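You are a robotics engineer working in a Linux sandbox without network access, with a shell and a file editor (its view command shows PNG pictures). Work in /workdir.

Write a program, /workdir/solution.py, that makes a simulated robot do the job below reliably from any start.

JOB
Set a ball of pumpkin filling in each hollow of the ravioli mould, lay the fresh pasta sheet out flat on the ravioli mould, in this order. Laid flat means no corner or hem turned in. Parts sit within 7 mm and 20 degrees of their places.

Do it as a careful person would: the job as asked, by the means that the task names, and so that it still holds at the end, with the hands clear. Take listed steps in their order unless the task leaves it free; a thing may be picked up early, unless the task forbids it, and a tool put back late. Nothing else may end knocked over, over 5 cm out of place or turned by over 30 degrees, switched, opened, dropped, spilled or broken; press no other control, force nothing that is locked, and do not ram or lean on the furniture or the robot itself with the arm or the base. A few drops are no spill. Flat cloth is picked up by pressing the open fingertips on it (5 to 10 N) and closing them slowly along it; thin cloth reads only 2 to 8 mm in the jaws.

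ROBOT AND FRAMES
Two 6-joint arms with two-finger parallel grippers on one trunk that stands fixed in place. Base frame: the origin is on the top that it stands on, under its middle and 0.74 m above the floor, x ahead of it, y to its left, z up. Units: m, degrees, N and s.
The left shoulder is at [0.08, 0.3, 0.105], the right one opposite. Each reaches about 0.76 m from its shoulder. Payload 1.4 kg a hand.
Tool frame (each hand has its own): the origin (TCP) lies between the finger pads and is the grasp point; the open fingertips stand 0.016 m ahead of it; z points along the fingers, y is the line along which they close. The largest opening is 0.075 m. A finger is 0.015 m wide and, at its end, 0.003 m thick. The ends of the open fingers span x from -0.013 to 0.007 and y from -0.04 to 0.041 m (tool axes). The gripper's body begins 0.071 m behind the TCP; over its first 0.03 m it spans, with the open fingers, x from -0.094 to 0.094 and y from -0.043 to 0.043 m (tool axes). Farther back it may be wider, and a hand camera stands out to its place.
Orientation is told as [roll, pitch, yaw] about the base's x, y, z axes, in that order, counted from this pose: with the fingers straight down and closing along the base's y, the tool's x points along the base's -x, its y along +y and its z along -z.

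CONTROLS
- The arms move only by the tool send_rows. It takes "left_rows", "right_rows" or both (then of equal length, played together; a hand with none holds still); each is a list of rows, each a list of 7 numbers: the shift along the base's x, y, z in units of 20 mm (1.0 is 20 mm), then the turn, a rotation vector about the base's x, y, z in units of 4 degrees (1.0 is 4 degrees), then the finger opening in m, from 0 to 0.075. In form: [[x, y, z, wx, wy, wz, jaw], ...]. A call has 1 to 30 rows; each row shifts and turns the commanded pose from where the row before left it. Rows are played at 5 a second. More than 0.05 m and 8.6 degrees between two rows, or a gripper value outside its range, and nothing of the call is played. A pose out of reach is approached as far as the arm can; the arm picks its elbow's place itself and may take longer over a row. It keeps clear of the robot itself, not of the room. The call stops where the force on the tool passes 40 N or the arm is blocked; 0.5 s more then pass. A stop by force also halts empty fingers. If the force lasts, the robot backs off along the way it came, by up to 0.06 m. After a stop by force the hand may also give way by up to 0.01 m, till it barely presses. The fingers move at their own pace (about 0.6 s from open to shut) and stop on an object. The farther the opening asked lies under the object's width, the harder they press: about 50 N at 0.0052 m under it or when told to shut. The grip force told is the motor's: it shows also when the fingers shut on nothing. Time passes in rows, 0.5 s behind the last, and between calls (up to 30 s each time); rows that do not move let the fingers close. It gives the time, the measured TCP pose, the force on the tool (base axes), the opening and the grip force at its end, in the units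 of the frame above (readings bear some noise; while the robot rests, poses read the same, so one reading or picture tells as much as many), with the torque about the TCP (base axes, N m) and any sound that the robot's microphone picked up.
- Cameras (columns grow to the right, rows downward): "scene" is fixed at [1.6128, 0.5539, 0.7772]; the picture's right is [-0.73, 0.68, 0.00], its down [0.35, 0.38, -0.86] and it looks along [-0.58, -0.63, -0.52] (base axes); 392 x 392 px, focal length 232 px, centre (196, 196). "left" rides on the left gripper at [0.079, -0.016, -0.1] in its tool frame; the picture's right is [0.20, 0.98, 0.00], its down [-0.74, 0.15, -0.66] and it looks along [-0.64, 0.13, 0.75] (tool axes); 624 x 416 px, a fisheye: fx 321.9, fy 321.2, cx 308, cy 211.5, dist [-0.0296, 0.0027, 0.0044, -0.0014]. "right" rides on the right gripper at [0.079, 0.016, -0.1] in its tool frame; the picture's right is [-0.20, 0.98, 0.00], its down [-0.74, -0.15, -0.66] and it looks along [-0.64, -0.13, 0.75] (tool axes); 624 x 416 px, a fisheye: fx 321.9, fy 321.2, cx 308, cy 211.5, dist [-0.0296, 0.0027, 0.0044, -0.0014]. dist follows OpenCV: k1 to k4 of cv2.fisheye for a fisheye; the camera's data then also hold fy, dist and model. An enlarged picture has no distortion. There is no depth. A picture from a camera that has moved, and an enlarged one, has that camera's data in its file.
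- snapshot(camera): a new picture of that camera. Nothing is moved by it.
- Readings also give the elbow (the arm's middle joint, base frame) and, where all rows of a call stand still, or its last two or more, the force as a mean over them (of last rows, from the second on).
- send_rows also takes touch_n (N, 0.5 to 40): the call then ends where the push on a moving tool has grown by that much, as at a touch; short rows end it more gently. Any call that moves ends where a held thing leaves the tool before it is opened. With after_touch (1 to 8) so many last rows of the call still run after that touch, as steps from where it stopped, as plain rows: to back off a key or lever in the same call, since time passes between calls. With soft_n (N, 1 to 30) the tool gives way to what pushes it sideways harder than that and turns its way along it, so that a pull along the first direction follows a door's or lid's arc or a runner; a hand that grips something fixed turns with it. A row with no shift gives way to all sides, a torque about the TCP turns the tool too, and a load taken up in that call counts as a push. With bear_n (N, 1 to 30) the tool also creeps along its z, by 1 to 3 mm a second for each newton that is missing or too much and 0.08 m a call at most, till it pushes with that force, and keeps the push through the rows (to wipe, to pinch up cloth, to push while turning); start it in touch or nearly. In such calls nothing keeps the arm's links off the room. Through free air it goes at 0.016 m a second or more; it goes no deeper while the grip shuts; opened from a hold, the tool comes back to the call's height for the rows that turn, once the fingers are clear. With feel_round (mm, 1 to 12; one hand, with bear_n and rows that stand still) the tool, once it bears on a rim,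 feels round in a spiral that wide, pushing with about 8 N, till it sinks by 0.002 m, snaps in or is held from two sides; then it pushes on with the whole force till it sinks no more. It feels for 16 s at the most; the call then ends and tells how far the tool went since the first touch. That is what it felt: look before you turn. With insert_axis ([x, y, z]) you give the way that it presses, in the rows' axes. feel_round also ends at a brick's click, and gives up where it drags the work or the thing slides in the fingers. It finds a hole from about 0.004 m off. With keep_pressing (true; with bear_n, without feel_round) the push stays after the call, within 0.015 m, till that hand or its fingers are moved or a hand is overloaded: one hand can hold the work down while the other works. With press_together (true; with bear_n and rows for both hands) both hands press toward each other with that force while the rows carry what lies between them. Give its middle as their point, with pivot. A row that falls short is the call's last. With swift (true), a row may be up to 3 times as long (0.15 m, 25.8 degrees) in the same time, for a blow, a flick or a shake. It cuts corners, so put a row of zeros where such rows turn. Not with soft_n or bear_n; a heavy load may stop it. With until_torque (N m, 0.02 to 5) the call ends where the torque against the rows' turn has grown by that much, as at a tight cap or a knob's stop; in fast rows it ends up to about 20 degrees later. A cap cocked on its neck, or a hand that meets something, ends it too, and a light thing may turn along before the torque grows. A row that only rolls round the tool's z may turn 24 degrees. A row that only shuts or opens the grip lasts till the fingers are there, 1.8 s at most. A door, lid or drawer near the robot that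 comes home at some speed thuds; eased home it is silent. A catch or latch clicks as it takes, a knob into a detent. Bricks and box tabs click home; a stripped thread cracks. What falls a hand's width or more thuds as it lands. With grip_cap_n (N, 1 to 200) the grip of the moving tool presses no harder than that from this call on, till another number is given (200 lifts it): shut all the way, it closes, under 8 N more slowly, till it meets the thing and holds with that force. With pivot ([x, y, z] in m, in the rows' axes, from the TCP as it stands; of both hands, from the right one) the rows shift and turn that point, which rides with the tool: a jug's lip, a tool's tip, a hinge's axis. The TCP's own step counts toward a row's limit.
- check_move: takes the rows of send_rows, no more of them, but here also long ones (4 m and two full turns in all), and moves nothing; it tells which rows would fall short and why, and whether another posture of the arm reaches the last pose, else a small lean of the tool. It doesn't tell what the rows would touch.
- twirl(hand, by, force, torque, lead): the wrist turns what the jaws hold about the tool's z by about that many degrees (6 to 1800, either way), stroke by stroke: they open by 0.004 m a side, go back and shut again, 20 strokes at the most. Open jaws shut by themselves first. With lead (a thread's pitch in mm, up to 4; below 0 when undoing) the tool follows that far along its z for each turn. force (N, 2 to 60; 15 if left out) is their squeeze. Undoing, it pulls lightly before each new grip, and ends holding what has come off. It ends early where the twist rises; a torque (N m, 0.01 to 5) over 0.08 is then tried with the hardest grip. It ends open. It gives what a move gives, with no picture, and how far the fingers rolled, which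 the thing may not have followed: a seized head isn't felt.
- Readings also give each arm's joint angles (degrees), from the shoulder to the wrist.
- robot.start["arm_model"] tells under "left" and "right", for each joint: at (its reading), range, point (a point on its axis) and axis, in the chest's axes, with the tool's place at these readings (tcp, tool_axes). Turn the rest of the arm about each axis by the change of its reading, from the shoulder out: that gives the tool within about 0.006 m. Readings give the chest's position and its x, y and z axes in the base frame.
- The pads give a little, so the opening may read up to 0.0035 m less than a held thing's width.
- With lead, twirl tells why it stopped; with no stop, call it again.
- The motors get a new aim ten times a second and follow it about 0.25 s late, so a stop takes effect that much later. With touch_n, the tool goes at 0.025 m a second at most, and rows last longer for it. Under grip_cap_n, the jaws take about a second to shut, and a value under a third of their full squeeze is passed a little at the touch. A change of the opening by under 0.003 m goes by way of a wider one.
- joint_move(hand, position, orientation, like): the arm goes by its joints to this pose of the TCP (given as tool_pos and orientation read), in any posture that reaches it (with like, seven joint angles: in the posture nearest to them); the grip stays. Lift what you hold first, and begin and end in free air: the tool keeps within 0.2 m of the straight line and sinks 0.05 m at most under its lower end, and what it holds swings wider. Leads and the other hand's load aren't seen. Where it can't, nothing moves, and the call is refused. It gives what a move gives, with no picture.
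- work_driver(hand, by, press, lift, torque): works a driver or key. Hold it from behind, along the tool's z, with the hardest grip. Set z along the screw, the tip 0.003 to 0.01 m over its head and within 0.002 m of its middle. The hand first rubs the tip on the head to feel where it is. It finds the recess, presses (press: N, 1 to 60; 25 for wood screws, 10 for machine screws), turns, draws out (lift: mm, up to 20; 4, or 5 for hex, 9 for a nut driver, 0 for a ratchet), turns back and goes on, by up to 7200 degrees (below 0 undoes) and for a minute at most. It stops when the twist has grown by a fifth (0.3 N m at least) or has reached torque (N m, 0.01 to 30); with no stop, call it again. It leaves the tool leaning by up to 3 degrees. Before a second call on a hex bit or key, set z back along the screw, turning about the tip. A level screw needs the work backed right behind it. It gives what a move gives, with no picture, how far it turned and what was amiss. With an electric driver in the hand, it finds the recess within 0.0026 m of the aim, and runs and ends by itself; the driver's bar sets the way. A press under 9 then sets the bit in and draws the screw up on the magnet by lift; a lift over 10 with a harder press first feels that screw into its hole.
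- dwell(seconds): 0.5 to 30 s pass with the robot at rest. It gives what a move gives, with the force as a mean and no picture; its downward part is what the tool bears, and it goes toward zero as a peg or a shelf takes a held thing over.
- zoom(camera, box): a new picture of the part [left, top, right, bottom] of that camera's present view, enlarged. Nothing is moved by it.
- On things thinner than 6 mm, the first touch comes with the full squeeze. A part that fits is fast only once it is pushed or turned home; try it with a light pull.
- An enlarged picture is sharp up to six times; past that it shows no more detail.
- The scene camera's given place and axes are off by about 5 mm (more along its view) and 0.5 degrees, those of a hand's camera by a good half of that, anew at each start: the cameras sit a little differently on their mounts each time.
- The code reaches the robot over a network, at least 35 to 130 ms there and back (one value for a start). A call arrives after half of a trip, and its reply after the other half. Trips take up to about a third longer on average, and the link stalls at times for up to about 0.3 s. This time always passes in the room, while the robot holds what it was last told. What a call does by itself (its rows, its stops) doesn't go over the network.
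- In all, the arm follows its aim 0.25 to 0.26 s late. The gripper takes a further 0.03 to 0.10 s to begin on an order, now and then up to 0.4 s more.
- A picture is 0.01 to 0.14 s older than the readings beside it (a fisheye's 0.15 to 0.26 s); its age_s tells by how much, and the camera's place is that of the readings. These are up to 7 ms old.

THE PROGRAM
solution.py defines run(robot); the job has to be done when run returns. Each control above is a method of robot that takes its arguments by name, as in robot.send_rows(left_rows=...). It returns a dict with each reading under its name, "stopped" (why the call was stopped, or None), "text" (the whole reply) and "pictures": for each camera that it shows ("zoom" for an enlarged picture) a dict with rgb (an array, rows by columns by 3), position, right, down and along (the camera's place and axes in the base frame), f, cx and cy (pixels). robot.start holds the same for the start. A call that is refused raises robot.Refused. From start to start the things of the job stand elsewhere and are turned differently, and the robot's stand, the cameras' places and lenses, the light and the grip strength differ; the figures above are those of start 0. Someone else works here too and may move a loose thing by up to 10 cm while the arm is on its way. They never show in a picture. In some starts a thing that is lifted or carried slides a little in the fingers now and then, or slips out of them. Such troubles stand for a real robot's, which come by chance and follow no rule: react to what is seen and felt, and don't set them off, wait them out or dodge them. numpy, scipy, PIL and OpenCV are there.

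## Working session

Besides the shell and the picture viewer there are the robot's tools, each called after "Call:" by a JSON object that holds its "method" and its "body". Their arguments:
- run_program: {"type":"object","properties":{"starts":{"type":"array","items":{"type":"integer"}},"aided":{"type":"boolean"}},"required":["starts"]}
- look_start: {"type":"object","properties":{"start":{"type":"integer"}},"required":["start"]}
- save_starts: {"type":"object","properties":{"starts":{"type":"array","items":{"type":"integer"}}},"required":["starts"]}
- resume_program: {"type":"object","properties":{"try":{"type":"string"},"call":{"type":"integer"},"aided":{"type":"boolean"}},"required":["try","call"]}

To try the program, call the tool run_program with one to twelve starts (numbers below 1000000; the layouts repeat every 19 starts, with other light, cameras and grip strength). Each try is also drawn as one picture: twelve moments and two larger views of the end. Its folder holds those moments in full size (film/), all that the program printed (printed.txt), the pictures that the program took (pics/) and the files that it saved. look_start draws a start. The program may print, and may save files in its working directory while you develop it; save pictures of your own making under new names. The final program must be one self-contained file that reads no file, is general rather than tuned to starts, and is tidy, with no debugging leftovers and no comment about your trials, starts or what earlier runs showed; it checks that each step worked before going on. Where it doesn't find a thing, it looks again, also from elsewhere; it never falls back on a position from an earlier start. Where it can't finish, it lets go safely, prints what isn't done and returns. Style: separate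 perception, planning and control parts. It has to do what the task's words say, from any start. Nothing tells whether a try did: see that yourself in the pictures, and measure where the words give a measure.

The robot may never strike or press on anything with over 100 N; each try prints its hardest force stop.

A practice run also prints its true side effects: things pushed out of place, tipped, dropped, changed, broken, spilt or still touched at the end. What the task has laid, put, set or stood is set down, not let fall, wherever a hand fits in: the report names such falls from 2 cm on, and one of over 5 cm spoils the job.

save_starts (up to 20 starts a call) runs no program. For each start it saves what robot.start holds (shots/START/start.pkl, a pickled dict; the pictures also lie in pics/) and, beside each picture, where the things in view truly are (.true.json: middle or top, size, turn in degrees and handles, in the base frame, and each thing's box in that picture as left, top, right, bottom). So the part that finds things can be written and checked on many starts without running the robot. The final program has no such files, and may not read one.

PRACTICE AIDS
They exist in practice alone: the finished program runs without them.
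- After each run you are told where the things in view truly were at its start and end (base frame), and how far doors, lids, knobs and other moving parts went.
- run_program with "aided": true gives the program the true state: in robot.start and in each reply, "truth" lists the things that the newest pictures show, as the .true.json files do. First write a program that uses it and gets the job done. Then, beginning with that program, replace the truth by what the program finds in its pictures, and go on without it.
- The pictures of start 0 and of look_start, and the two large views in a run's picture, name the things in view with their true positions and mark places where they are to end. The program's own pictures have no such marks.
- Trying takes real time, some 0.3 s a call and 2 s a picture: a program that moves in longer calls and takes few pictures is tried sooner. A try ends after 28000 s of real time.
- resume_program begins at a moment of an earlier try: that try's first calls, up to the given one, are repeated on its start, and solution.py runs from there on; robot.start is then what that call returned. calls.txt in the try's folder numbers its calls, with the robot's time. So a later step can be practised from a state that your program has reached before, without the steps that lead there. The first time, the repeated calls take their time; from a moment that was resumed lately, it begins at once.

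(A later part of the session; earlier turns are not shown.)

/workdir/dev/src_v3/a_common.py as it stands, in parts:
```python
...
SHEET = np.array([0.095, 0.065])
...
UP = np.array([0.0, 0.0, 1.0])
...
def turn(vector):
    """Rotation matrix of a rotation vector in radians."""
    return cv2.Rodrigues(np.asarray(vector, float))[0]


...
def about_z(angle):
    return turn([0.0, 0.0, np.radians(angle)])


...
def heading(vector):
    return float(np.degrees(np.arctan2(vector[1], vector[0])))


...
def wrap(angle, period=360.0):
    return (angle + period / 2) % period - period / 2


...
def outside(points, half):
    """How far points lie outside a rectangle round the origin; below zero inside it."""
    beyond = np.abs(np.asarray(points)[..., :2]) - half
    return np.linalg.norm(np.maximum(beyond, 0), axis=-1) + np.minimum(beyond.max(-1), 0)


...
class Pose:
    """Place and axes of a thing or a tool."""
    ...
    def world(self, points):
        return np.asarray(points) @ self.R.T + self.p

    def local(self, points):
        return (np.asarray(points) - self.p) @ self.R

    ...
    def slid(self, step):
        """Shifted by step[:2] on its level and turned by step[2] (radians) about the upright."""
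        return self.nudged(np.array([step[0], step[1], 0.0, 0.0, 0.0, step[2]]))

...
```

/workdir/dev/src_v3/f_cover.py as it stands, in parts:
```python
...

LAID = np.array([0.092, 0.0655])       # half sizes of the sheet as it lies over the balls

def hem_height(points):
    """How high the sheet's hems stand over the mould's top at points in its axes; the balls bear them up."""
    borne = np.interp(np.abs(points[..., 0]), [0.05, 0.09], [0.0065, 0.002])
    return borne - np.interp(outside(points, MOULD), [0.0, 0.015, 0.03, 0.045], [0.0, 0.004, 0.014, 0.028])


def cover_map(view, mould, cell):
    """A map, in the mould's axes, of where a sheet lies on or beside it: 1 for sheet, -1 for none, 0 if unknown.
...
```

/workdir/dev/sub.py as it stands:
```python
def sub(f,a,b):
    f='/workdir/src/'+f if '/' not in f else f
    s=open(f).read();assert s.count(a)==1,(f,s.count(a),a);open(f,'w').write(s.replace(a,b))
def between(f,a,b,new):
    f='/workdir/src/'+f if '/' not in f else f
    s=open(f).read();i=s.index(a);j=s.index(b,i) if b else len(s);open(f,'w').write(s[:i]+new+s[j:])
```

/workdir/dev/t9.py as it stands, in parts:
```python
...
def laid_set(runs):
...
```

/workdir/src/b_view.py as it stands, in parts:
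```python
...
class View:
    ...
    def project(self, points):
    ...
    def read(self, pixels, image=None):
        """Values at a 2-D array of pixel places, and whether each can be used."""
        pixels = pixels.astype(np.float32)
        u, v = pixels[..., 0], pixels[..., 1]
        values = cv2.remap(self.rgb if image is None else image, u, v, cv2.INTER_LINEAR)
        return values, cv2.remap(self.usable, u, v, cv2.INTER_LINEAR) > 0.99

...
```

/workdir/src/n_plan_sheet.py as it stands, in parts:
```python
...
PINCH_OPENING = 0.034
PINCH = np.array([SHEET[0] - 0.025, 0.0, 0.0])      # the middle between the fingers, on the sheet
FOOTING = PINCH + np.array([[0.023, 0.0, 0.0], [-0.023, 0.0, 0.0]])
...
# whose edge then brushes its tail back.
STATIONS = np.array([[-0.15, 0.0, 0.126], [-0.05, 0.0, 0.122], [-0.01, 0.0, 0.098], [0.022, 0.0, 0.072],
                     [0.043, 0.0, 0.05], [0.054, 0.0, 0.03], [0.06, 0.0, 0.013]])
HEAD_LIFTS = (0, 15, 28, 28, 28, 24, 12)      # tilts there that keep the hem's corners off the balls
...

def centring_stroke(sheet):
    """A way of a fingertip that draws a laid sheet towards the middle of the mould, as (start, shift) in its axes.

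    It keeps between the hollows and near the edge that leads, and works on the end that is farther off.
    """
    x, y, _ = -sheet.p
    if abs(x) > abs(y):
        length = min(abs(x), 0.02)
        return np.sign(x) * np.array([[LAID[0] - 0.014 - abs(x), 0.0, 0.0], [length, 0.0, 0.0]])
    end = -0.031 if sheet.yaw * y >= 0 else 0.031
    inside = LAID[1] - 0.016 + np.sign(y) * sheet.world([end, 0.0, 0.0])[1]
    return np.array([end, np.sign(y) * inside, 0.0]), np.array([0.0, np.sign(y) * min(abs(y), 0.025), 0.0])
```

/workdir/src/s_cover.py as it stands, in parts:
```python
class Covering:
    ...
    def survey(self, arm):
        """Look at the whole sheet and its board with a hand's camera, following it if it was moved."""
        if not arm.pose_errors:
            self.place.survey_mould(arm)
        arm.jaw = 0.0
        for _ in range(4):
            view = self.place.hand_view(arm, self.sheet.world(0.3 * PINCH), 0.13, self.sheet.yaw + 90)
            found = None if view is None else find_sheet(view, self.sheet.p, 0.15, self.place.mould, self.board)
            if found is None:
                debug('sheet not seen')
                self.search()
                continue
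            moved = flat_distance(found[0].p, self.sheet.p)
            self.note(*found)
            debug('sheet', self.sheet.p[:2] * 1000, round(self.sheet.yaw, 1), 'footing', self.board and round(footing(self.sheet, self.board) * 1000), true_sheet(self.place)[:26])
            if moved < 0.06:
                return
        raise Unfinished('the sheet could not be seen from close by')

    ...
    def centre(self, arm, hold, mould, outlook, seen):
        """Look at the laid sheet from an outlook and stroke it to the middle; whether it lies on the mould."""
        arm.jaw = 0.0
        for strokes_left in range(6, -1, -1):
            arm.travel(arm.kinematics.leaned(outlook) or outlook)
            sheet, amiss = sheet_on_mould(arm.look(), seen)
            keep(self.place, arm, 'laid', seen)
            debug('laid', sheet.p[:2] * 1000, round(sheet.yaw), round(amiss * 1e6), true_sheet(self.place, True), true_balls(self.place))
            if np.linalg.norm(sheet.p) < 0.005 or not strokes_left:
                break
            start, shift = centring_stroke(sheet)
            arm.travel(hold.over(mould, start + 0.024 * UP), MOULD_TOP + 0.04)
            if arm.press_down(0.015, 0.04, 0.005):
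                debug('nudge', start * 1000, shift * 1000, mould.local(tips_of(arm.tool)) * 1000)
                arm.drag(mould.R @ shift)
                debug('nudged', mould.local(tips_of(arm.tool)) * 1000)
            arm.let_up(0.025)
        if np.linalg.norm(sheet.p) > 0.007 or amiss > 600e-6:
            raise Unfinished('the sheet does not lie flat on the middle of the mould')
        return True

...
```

View /workdir/pics/m.png

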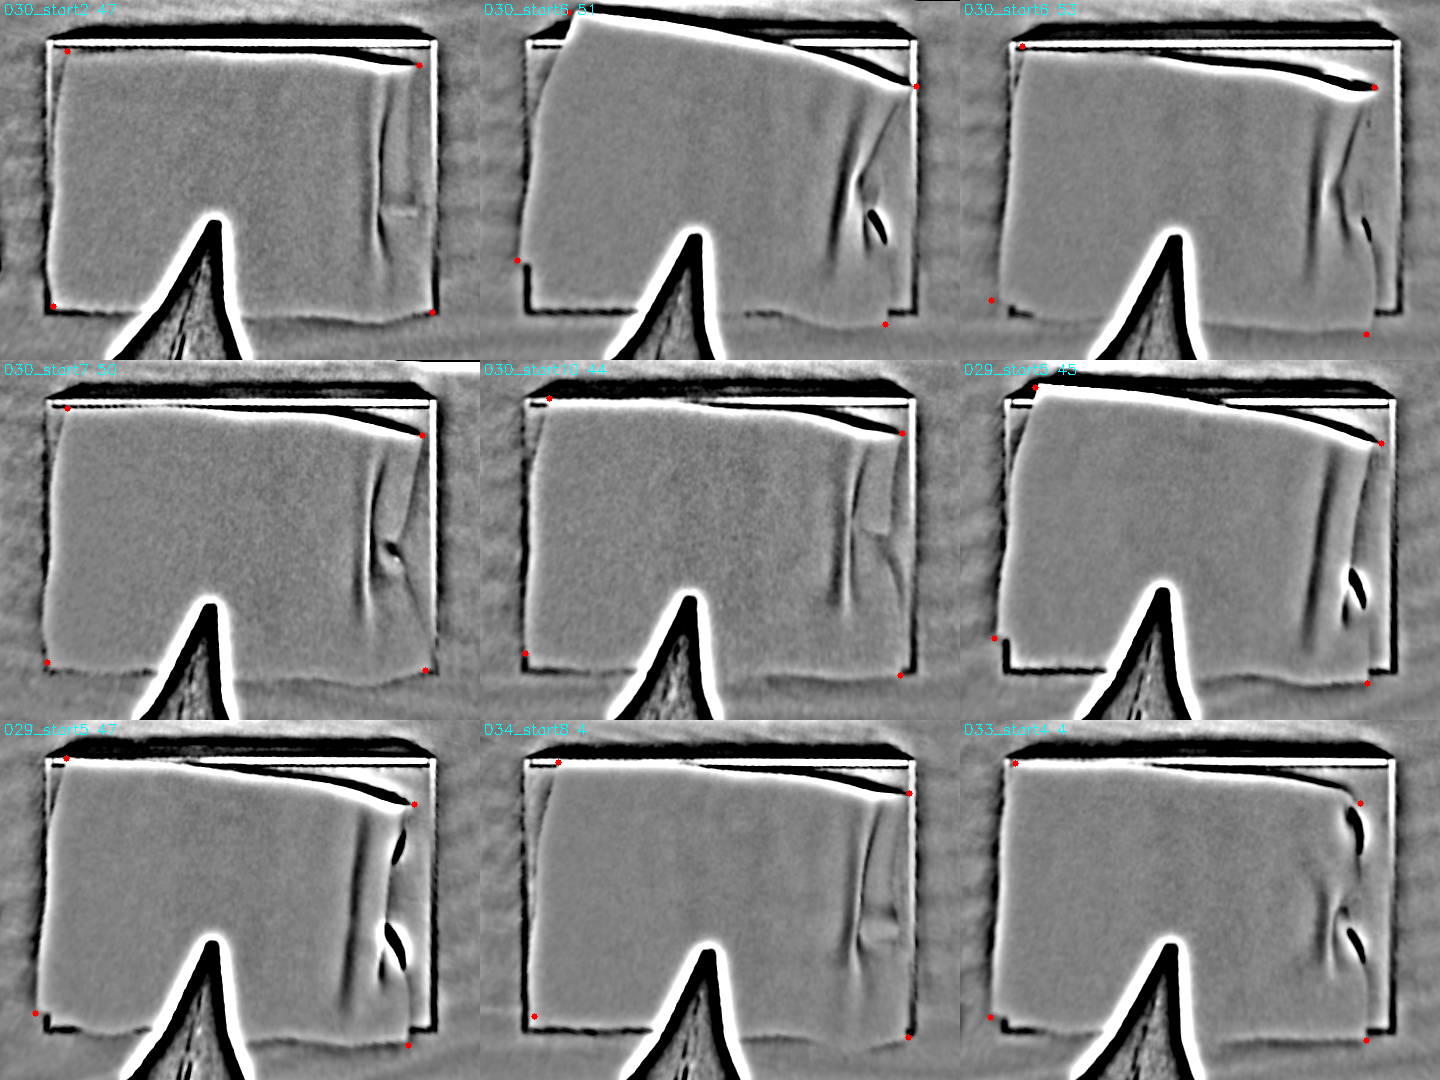

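```bash
cd /workdir; cat > /tmp/e.py <<'EOF'
exec(open('dev/sub.py').read())
between('f_cover.py','def sheet_on_mould(',None,'''def place_cover(cells, cover):
    """The pose of the sheet that agrees best with a cover map."""
    cell = cells[0, 1, 0] - cells[0, 0, 0]
    window = tuple(int(round(2 * half / cell)) | 1 for half in LAID)
    best = -np.inf, None
    for yaw in np.arange(-36, 36.1, 1.0):
        places = cells @ about_z(yaw).T
        pixels = ((places[..., :2] - cells[0, 0, :2]) / cell).astype(np.float32)
        turned = cv2.remap(cover, pixels[..., 0], pixels[..., 1], cv2.INTER_LINEAR)
        area = cv2.boxFilter(turned, -1, window, normalize=False, borderType=cv2.BORDER_CONSTANT) * cell ** 2
        score = area - 0.008 * np.linalg.norm(places, axis=-1) - 4e-6 * abs(yaw)
        at = np.unravel_index(score.argmax(), score.shape)
        if score[at] > best[0]:
            best = score[at], Pose(places[at], about_z(yaw))
    return best[1]


def trace_hem(view, mould, sheet, normal):
    """How far a hem lies beyond its expected place, at its middle and per length along it; or None.

    The sheet is smooth, so the hem is the first edge that is met from within.
    """
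    tangent, step = np.cross(UP, normal), 0.0005
    along = np.arange(-1, 1.01, 0.02) * (np.abs(tangent[:2]) @ LAID - 0.018)
    across = np.arange(-0.02, 0.012, step)
    points = sheet.world(along[:, None, None] * tangent + (across[:, None] + np.abs(normal[:2]) @ LAID) * normal)
    colours, seen = view.read(view.project(mould.world(points + hem_height(points)[..., None] * UP)))
    slope = np.linalg.norm(ndimage.gaussian_filter(np.log(colours + 8), (4, 1.2, 0), order=(0, 1, 0)), axis=-1)
    least = max(0.005, 3.5 * np.median(slope[:, :12]))
    peaks = (slope > least) & (slope >= ndimage.maximum_filter1d(slope, 5, axis=1))
    peaks[:, :8] = False
    good = peaks.any(1) & ndimage.binary_erosion(seen.all(1), iterations=8, border_value=1)
    if good.mean() < 0.5:
        return None
    offsets = across[peaks.argmax(1)][good]
    fit = least_squares(lambda line: line[0] + line[1] * along[good] - offsets, [np.median(offsets), 0.0],
                        loss='soft_l1', f_scale=0.002, x_scale=[0.001, 0.01])
    return fit.x if np.median(np.abs(fit.fun)) < 0.0025 else None


def sheet_on_mould(view, mould):
    """The pose of the sheet in the mould's axes, and the area in which the picture speaks against it."""
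    cell = 0.001
    cells, cover = cover_map(view, mould, cell)
    sheet = place_cover(cells, cover)
    beyond = outside(sheet.local(cells), LAID)
    amiss = (beyond < -0.003) & (cover < -0.5) | (beyond > 0.005) & (beyond < 0.03) & (cover > 0.5)
    near, tail = np.array([0.0, np.sign(mould.local(view.camera.p)[1]), 0.0]), np.array([-1.0, 0.0, 0.0])
    for normal in (near, tail):
        line = trace_hem(view, mould, sheet, normal)
        if line is not None:
            sheet = sheet.slid([*(sheet.R @ normal * line[0])[:2], -line[1] * (normal is near)])
    return sheet, amiss.sum() * cell ** 2
''')
EOF
python3 /tmp/e.py; cat > dev/t10.py <<'EOF'
import sys;sys.argv,args=sys.argv[:1],sys.argv[1:]
exec(open('/workdir/dev/t9.py').read().split("if __name__")[0])
E=[]
for name,v,m,c,C in laid_set(args):
    cells,cover=cover_map(v,m,0.001);s0=place_cover(cells,cover);s,amiss=sheet_on_mould(v,m)
    near=np.array([0.0, np.sign(m.local(v.camera.p)[1]), 0.0])
    ok=[trace_hem(v,m,s0,n) is not None for n in (near,np.array([-1.,0,0]))]
    E.append(np.r_[s0.p[:2]-c[:2],s.p[:2]-c[:2]]*1000)
    print(f'{name:16}','true',c[:2]*1000,round(wrap(heading(C[0]+C[3]-C[1]-C[2]),180)),'coarse err',E[-1][:2],'fine err',E[-1][2:],round(s.yaw),np.array(ok)*1,round(amiss*1e6),'cam',m.local(v.camera.p)*1000)
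print(np.mean(E,0),np.std(E,0))
EOF
python3 dev/t10.py $(cd runs; ls -d 02[1-9]* 03*) 2>&1 | cut -c1-150
```

```text
021_start0 50    true [0. 0.] 4 coarse err [ 0. -1.] fine err [ 0.8 -0.8] 4 [1 0] 0 cam [  21.5 -120.6  208.9]
021_start1 57    true [-4.  -0.3] 2 coarse err [4.  0.3] fine err [-1.2 -1.1] 2 [1 1] 11 cam [-14.  106.6 211.4]
021_start3 45    true [-3.6 -0.4] 3 coarse err [ 0.7 -2.7] fine err [-1.3 -1.8] 4 [1 1] 1 cam [  20.2 -124.   204.8]
026_start3 22    true [ 1.8 -3.7] 3 coarse err [-0.6 -1.3] fine err [-2.6  0.2] 4 [1 1] 6 cam [  18.1 -124.3  208.9]
027_start3 15    true [ -1.9 -13.3] 15 coarse err [ 0.9 -3.4] fine err [ 0.1 -0.4] 17 [1 1] 160 cam [  19.1 -124.6  203.7]
028_start3 0     true [ -1.9 -13.3] 15 coarse err [ 0.9 -3.4] fine err [ 0.1 -0.3] 17 [1 1] 154 cam [  19.  -124.6  203.6]
028_start3 2     true [-7.2  7. ] 9 coarse err [ 2.8 -3.5] fine err [1.5 0.5] 12 [1 1] 167 cam [  15.9 -124.3  203. ]
028_start3 4     true [-6.3  9.1] 11 coarse err [ 2.2 -2.6] fine err [0.9 0.1] 13 [1 1] 244 cam [  18.2 -122.9  205.2]
028_start3 6     true [-2.8  0.2] 8 coarse err [ 0.1 -3.5] fine err [-1.1 -3.7] 6 [0 1] 21 cam [  19.3 -125.4  203.8]
029_start2 76    true [-1.8  1.3] 5 coarse err [2.9 0.7] fine err [ 2.8 -1.6] 4 [1 1] 846 cam [  19.1 -116.2  198.6]
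029_start5 45    true [-2.1 -2.3] 8 coarse err [-0.1 -4. ] fine err [-1.8 -1.9] 9 [1 1] 7 cam [  10.2 -138.2  207.3]
029_start5 47    true [-4.6  2. ] 6 coarse err [ 0.7 -4.3] fine err [-1.4 -1.6] 7 [1 1] 8 cam [  11.4 -139.3  205.2]
030_start10 44   true [-0.7 -0.7] 4 coarse err [ 1.8 -3.2] fine err [-2.8 -1.4] 5 [1 1] 6 cam [  18.8 -137.2  210.6]
030_start2 47    true [2.3 2. ] 2 coarse err [-2.3 -3. ] fine err [-3.9 -1.2] 3 [1 1] 0 cam [  21.1 -111.8  211. ]
030_start4 53    true [-9.2  0.6] 8 coarse err [ 1.3 -2.9] fine err [-0.4 -1.6] 7 [1 1] 423 cam [  24.1 -124.6  204.9]
030_start4 55    true [-11.2   1.6] 9 coarse err [ 2.2 -2.9] fine err [ 0.1 -1. ] 7 [1 1] 563 cam [  22.1 -125.1  204.3]
030_start4 57    true [-11.   3.] 11 coarse err [ 3.  -4.3] fine err [ 1.  -0.9] 7 [1 1] 532 cam [  21.8 -124.8  205.7]
030_start4 59    true [-8.6  4.8] 11 coarse err [ 1.6 -5. ] fine err [-0.2 -0.8] 7 [1 1] 531 cam [  21.7 -124.7  206.2]
030_start4 61    true [-6.4  5.2] 12 coarse err [ 1.4 -4.4] fine err [-1.4 -0.3] 8 [1 1] 535 cam [  21.8 -124.9  206.8]
030_start4 63    true [-6.2  6.6] 12 coarse err [ 1.2 -5.8] fine err [-1.1 -0.9] 8 [1 1] 524 cam [  21.4 -125.9  208. ]
030_start4 65    true [-5.4  7.2] 13 coarse err [ 1.4 -6.3] fine err [-0.8 -0.8] 8 [1 1] 515 cam [  21.3 -124.1  205.5]
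030_start6 51    true [ 1.  -6.3] 11 coarse err [-0.5 -4.7] fine err [-2.1 -1.1] 11 [1 1] 69 cam [  26.4 -132.5  203.9]
030_start6 53    true [-5.9  5.4] 6 coarse err [ 5.9 -5.4] fine err [ 1.2 -0.6] 6 [1 1] 12 cam [  23.6 -132.6  206.7]
030_start7 50    true [-0.3  1.4] 3 coarse err [ 0.4 -2.4] fine err [-3.2 -1.8] 3 [1 1] 1 cam [  25.2 -129.5  207.9]
030_start8 48    true [-0.7  0.7] 4 coarse err [ 0.7 -2.7] fine err [-1.2 -1.7] 6 [1 1] 130 cam [  17.5 -121.1  205.8]
031_start4 4     true [-8.4  1.2] 6 coarse err [ 0.5 -3.6] fine err [-0.8 -2. ] 6 [1 1] 57 cam [  21.7 -124.2  213.4]
031_start4 6     true [-6.2  1.6] 7 coarse err [-0.6 -4.1] fine err [-1.7 -1.3] 7 [1 1] 68 cam [  17.8 -125.5  216.7]
031_start4 8     true [-5.6  0.8] 8 coarse err [-0.2 -3.2] fine err [-1.7 -0.5] 7 [1 1] 71 cam [  20.  -126.2  213.4]
031_start4 10    true [-5.4  2.2] 8 coarse err [-0.5 -3.6] fine err [-1.8 -0.8] 8 [1 1] 76 cam [  20.2 -126.   213.9]
031_start4 12    true [-4.6  2.8] 8 coarse err [ 0.7 -4.1] fine err [-1.4 -0.6] 9 [1 1] 60 cam [  21.5 -126.2  215.2]
032_start8 4     true [ 1.5 -1.3] 5 coarse err [-1.2 -2.7] fine err [-2.7 -1. ] 6 [1 1] 28 cam [  18.1 -122.6  214. ]
033_start4 4     true [-7.  1.] 5 coarse err [-0.9 -3.3] fine err [-2.4 -2.4] 6 [1 1] 0 cam [  20.6 -128.3  213.7]
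033_start4 6     true [-7.8  0.4] 6 coarse err [-0.  -2.9] fine err [-2.5 -1.2] 6 [1 1] 3 cam [  21.8 -129.   215.6]
033_start4 8     true [-3.4  1.2] 8 coarse err [-0.4 -4.5] fine err [-2.5 -1.3] 8 [1 1] 11 cam [  18.7 -126.8  214.8]
034_start8 4     true [4.2 0.2] 4 coarse err [-4.2 -2.2] fine err [-4.4 -1.4] 6 [1 1] 20 cam [  18.8 -121.8  213.5]
[ 0.7 -3.3 -1.1 -1.1] [1.8 1.5 1.6 0.8]
```

```bash
cd /workdir; cat > /tmp/e.py <<'EOF'
exec(open('dev/sub.py').read())
sub('f_cover.py','LAID = np.array([0.092, 0.0655]) ','LAID = np.array([0.0935, 0.0665])')
sub('n_plan_sheet.py','PINCH = np.array([SHEET[0] - 0.025, 0.0, 0.0])','PINCH = np.array([SHEET[0] - 0.029, 0.0, 0.0])')
sub('n_plan_sheet.py','''[[-0.15, 0.0, 0.126], [-0.05, 0.0, 0.122], [-0.01, 0.0, 0.098], [0.022, 0.0, 0.072],
                     [0.043, 0.0, 0.05], [0.054, 0.0, 0.03], [0.06, 0.0, 0.013]])''','''[[-0.15, 0.0, 0.124], [-0.052, 0.0, 0.12], [-0.013, 0.0, 0.098], [0.019, 0.0, 0.072],
                     [0.04, 0.0, 0.05], [0.051, 0.0, 0.03], [0.057, 0.0, 0.013]])''')
between('n_plan_sheet.py','''


def centring_stroke(''',None,'''

def centring_stroke(sheet):
    """A way of the fingertips that draws a laid sheet to the middle of the mould: (start, shift, opening).

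    They keep between the hollows and near the edge that leads; drawing sideways, they stand apart,
    so that the sheet does not turn. All is told in the mould's axes.
    """
    shift = np.clip(-sheet.p, -0.022, 0.022)
    x, y, _ = -sheet.p
    if abs(x) > abs(y):
        return np.array([np.sign(x) * (LAID[0] - 0.018 - abs(x)), 0.0, 0.0]), shift * [1, 0, 0], 0.0
    shift[0] = np.clip(x, -0.006, 0.006)
    return np.array([-shift[0] / 2, np.sign(y) * (LAID[1] - 0.022 - abs(y)), 0.0]), shift, 0.059
''')
sub('s_cover.py','''        arm.jaw = 0.0
        for strokes_left in range(6, -1, -1):
''','''        for strokes_left in range(6, -1, -1):
            arm.jaw = 0.0
''')
sub('s_cover.py','''            if np.linalg.norm(sheet.p) < 0.005 or not strokes_left:
                break
            start, shift = centring_stroke(sheet)
''','''            if np.linalg.norm(sheet.p) < 0.0045 or not strokes_left:
                break
            start, shift, arm.jaw = centring_stroke(sheet)
''')
EOF
python3 /tmp/e.py; python3 dev/t10.py $(cd runs; ls -d 02[1-9]* 03*) 2>&1 | tail -1; python3 dev/mkxl.py 030_start6 027_start3 2>&1 | tail -2; dev/build.sh
```

```text
[ 1.3 -3.3  0.2 -0. ] [2.  1.4 1.5 0.9]
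030_start6 pinched at call 232 laid at c246 296s
027_start3 pinched at call 37 laid at c51 285s
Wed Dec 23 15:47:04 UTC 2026
```

Call:
{"method": "run_program", "body": {"starts": [11,12,13,14,15,16,17,18,4], "aided": true}}

```text
start 11: the program ran to its end; ended at 290 s after 256 calls; force stops 0; side effects: none; picture: runs/035_start11/film.png
truly, at the start (base frame, m): ravioli mould middle [0.371, 0.086, 0.013], turned 33.0 degrees; pumpkin filling ball middle [0.253, -0.102, 0.018], turned -117.0 degrees; fresh pasta sheet middle [0.596, 0.288, 0.023], its own corners [[0.571, 0.178, 0.001], [0.705, 0.313, 0.001], [0.617, 0.396, 0.029], [0.487, 0.266, 0.026]], 99% lying open; ravioli mould top [0.371, 0.086, 0.026], turned 33.0 degrees; pasta board middle [0.597, 0.33, 0.014], turned 45.0 degrees; white platter middle [0.179, -0.124, 0.006], turned 46.0 degrees
truly, at the end (base frame, m): ravioli mould middle [0.371, 0.086, 0.013], turned 33.0 degrees; fresh pasta sheet middle [0.375, 0.084, 0.032], its own corners [[0.341, -0.025, 0.024], [0.487, 0.093, 0.025], [0.403, 0.19, 0.026], [0.269, 0.068, 0.027]], 99% lying open; ravioli mould top [0.371, 0.086, 0.026], turned 33.0 degrees

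start 12: the program ran to its end; ended at 301 s after 272 calls; force stops 0; side effects: none; picture: runs/035_start12/film.png
truly, at the start (base frame, m): ravioli mould middle [0.38, 0.093, 0.013], turned 32.0 degrees; pumpkin filling ball middle [0.25, -0.099, 0.018], turned -114.0 degrees; fresh pasta sheet middle [0.597, 0.287, 0.016], its own corners [[0.576, 0.177, 0.001], [0.71, 0.312, 0.007], [0.617, 0.393, 0.029], [0.487, 0.266, 0.022]], 96% lying open; ravioli mould top [0.38, 0.093, 0.026], turned 32.0 degrees; pasta board middle [0.578, 0.351, 0.014], turned 18.0 degrees; white platter middle [0.177, -0.124, 0.006], turned 49.0 degrees
truly, at the end (base frame, m): ravioli mould middle [0.38, 0.093, 0.013], turned 32.0 degrees; fresh pasta sheet middle [0.381, 0.096, 0.032], its own corners [[0.341, -0.009, 0.027], [0.494, 0.099, 0.026], [0.416, 0.2, 0.025], [0.275, 0.089, 0.027]], 98% lying open; ravioli mould top [0.38, 0.093, 0.026], turned 32.0 degrees

start 13: the program ran to its end; ended at 225 s after 198 calls; force stops 0; side effects: none; picture: runs/035_start13/film.png
truly, at the start (base frame, m): ravioli mould middle [0.401, 0.094, 0.013], turned 39.0 degrees; pumpkin filling ball middle [0.262, -0.127, 0.018], turned -120.0 degrees; fresh pasta sheet middle [0.598, 0.286, 0.026], its own corners [[0.577, 0.172, 0.029], [0.711, 0.307, 0.028], [0.62, 0.394, 0.016], [0.494, 0.261, 0.003]], 98% lying open; ravioli mould top [0.401, 0.094, 0.026], turned 39.0 degrees; pasta board middle [0.595, 0.254, 0.014], turned 50.0 degrees; white platter middle [0.187, -0.143, 0.006], turned 42.0 degrees
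truly, at the end (base frame, m): ravioli mould middle [0.401, 0.094, 0.013], turned 39.0 degrees; fresh pasta sheet middle [0.404, 0.093, 0.032], its own corners [[0.37, -0.015, 0.027], [0.517, 0.104, 0.027], [0.431, 0.199, 0.029], [0.3, 0.083, 0.031]], 97% lying open; ravioli mould top [0.401, 0.094, 0.026], turned 39.0 degrees; white platter middle [0.187, -0.143, 0.006], turned 42.0 degrees

start 14: the program ran to its end; ended at 469 s after 497 calls; force stops 0; side effects: none; picture: runs/035_start14/film.png
truly, at the start (base frame, m): ravioli mould middle [0.192, 0.179, 0.013], turned -86.0 degrees; pumpkin filling ball middle [0.091, 0.585, 0.018], turned -84.0 degrees; pumpkin filling ball middle [0.096, 0.514, 0.018], turned -132.0 degrees; pumpkin filling ball middle [0.092, 0.448, 0.018], turned 108.0 degrees; pumpkin filling ball middle [0.167, 0.58, 0.018], turned 174.0 degrees; pumpkin filling ball middle [0.169, 0.517, 0.018], turned 53.0 degrees; pumpkin filling ball middle [0.166, 0.45, 0.018], turned -93.0 degrees; fresh pasta sheet middle [0.131, -0.075, 0.018], its own corners [[0.069, 0.02, 0.001], [0.071, -0.17, 0.001], [0.192, -0.166, 0.029], [0.191, 0.014, 0.015]], 97% lying open; ravioli mould top [0.192, 0.179, 0.026], turned -86.0 degrees; pasta board middle [0.187, -0.12, 0.014], turned -88.0 degrees; white platter middle [0.13, 0.515, 0.006], turned -90.0 degrees
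truly, at the end (base frame, m): ravioli mould middle [0.192, 0.179, 0.013], turned -86.0 degrees; fresh pasta sheet middle [0.192, 0.177, 0.032], its own corners [[0.124, 0.267, 0.027], [0.132, 0.081, 0.027], [0.26, 0.091, 0.028], [0.246, 0.27, 0.027]], 98% lying open; ravioli mould top [0.192, 0.179, 0.026], turned -86.0 degrees; white platter middle [0.13, 0.515, 0.006], turned -90.0 degrees

start 15: the program ran to its end; ended at 290 s after 242 calls; force stops 0; side effects: none; picture: runs/035_start15/film.png
truly, at the start (base frame, m): ravioli mould middle [0.395, 0.079, 0.013], turned 60.0 degrees; pumpkin filling ball middle [0.261, -0.12, 0.018], turned -118.0 degrees; fresh pasta sheet middle [0.597, 0.287, 0.021], its own corners [[0.573, 0.177, 0.001], [0.707, 0.313, 0.002], [0.618, 0.395, 0.029], [0.489, 0.265, 0.022]], 96% lying open; ravioli mould top [0.395, 0.079, 0.026], turned 60.0 degrees; pasta board middle [0.599, 0.339, 0.014], turned 36.0 degrees; white platter middle [0.187, -0.141, 0.006], turned 45.0 degrees
truly, at the end (base frame, m): ravioli mould middle [0.395, 0.079, 0.013], turned 60.0 degrees; fresh pasta sheet middle [0.395, 0.078, 0.032], its own corners [[0.408, -0.034, 0.027], [0.493, 0.133, 0.027], [0.377, 0.186, 0.026], [0.305, 0.022, 0.027]], 98% lying open; ravioli mould top [0.395, 0.079, 0.026], turned 60.0 degrees; white platter middle [0.187, -0.141, 0.006], turned 45.0 degrees

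start 16: the program ran to its end; ended at 265 s after 244 calls; force stops 0; side effects: none; picture: runs/035_start16/film.png
truly, at the start (base frame, m): ravioli mould middle [0.411, 0.093, 0.013], turned 28.0 degrees; pumpkin filling ball middle [0.246, -0.094, 0.018], turned -112.0 degrees; fresh pasta sheet middle [0.597, 0.287, 0.027], its own corners [[0.573, 0.18, 0.001], [0.711, 0.307, 0.029], [0.618, 0.394, 0.017], [0.487, 0.266, 0.028]], 100% lying open; ravioli mould top [0.411, 0.093, 0.026], turned 28.0 degrees; pasta board middle [0.607, 0.298, 0.014], turned 29.0 degrees; white platter middle [0.175, -0.122, 0.006], turned 51.0 degrees
truly, at the end (base frame, m): ravioli mould middle [0.411, 0.093, 0.013], turned 28.0 degrees; fresh pasta sheet middle [0.41, 0.096, 0.032], its own corners [[0.367, -0.009, 0.027], [0.523, 0.094, 0.026], [0.448, 0.198, 0.024], [0.309, 0.101, 0.028]], 97% lying open; ravioli mould top [0.411, 0.093, 0.026], turned 28.0 degrees

start 17: the program ran to its end; ended at 265 s after 282 calls; force stops 0; side effects: none; picture: runs/035_start17/film.png
truly, at the start (base frame, m): ravioli mould middle [0.388, 0.069, 0.013], turned 29.0 degrees; pumpkin filling ball middle [0.254, -0.12, 0.018], turned -119.0 degrees; fresh pasta sheet middle [0.597, 0.287, 0.023], its own corners [[0.576, 0.18, 0.001], [0.703, 0.305, 0.004], [0.617, 0.395, 0.024], [0.487, 0.265, 0.029]], 99% lying open; ravioli mould top [0.388, 0.069, 0.026], turned 29.0 degrees; pasta board middle [0.558, 0.304, 0.014], turned 14.0 degrees; white platter middle [0.18, -0.138, 0.006], turned 43.0 degrees
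truly, at the end (base frame, m): ravioli mould middle [0.388, 0.069, 0.013], turned 29.0 degrees; fresh pasta sheet middle [0.389, 0.067, 0.032], its own corners [[0.338, -0.034, 0.027], [0.502, 0.06, 0.027], [0.432, 0.168, 0.028], [0.284, 0.073, 0.027]], 98% lying open; ravioli mould top [0.388, 0.069, 0.026], turned 29.0 degrees; white platter middle [0.18, -0.138, 0.006], turned 43.0 degrees

start 18: the program ran to its end; ended at 439 s after 452 calls; force stops 8, the hardest at 55 N; side effects: none; picture: runs/035_start18/film.png
truly, at the start (base frame, m): ravioli mould middle [0.409, 0.084, 0.013], turned 26.0 degrees; pumpkin filling ball middle [0.261, -0.126, 0.018], turned -123.0 degrees; fresh pasta sheet middle [0.598, 0.286, 0.026], its own corners [[0.577, 0.175, 0.017], [0.707, 0.308, 0.013], [0.617, 0.396, 0.029], [0.494, 0.265, 0.001]], 99% lying open; ravioli mould top [0.409, 0.084, 0.026], turned 26.0 degrees; pasta board middle [0.619, 0.306, 0.014], turned 68.0 degrees; white platter middle [0.186, -0.14, 0.006], turned 39.0 degrees
truly, at the end (base frame, m): ravioli mould middle [0.409, 0.084, 0.013], turned 26.0 degrees; pumpkin filling ball middle [0.48, 0.083, 0.021], turned 97.0 degrees; pumpkin filling ball middle [0.452, 0.138, 0.021], turned -80.0 degrees; fresh pasta sheet middle [0.397, 0.078, 0.034], its own corners [[0.348, -0.014, 0.027], [0.509, 0.065, 0.031], [0.444, 0.175, 0.027], [0.295, 0.083, 0.024]], 92% lying open; ravioli mould top [0.409, 0.084, 0.026], turned 26.0 degrees; white platter middle [0.186, -0.14, 0.006], turned 39.0 degrees
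Not done: the sheet does not lie flat on the middle of the mould

start 4: the program ran to its end; ended at 563 s after 920 calls; force stops 0; side effects: none; picture: runs/035_start4/film.png
truly, at the start (base frame, m): ravioli mould middle [0.391, 0.091, 0.013], turned 53.0 degrees; pumpkin filling ball middle [0.254, -0.114, 0.018], turned -119.0 degrees; fresh pasta sheet middle [0.597, 0.287, 0.025], its own corners [[0.572, 0.177, 0.009], [0.704, 0.313, 0.001], [0.617, 0.396, 0.029], [0.487, 0.266, 0.029]], 99% lying open; ravioli mould top [0.391, 0.091, 0.026], turned 53.0 degrees; pasta board middle [0.569, 0.286, 0.014], turned 49.0 degrees; white platter middle [0.18, -0.133, 0.006], turned 43.0 degrees
truly, at the end (base frame, m): ravioli mould middle [0.391, 0.091, 0.013], turned 53.0 degrees; pumpkin filling ball middle [0.156, -0.208, 0.018], turned 49.0 degrees; pumpkin filling ball middle [0.204, -0.157, 0.018], turned 1.0 degrees; pumpkin filling ball middle [0.404, 0.159, 0.021], turned -77.0 degrees; pumpkin filling ball middle [0.417, 0.072, 0.021], turned -35.0 degrees; pumpkin filling ball middle [0.329, 0.059, 0.021], turned -138.0 degrees; pumpkin filling ball middle [0.366, 0.109, 0.021], turned 79.0 degrees; fresh pasta sheet middle [0.597, 0.287, 0.025], its own corners [[0.572, 0.177, 0.009], [0.704, 0.313, 0.001], [0.617, 0.396, 0.029], [0.487, 0.266, 0.029]], 99% lying open; ravioli mould top [0.391, 0.091, 0.026], turned 53.0 degrees; white platter middle [0.18, -0.133, 0.006], turned 43.0 degrees
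Not done: 3 of the hollows have no ball
```

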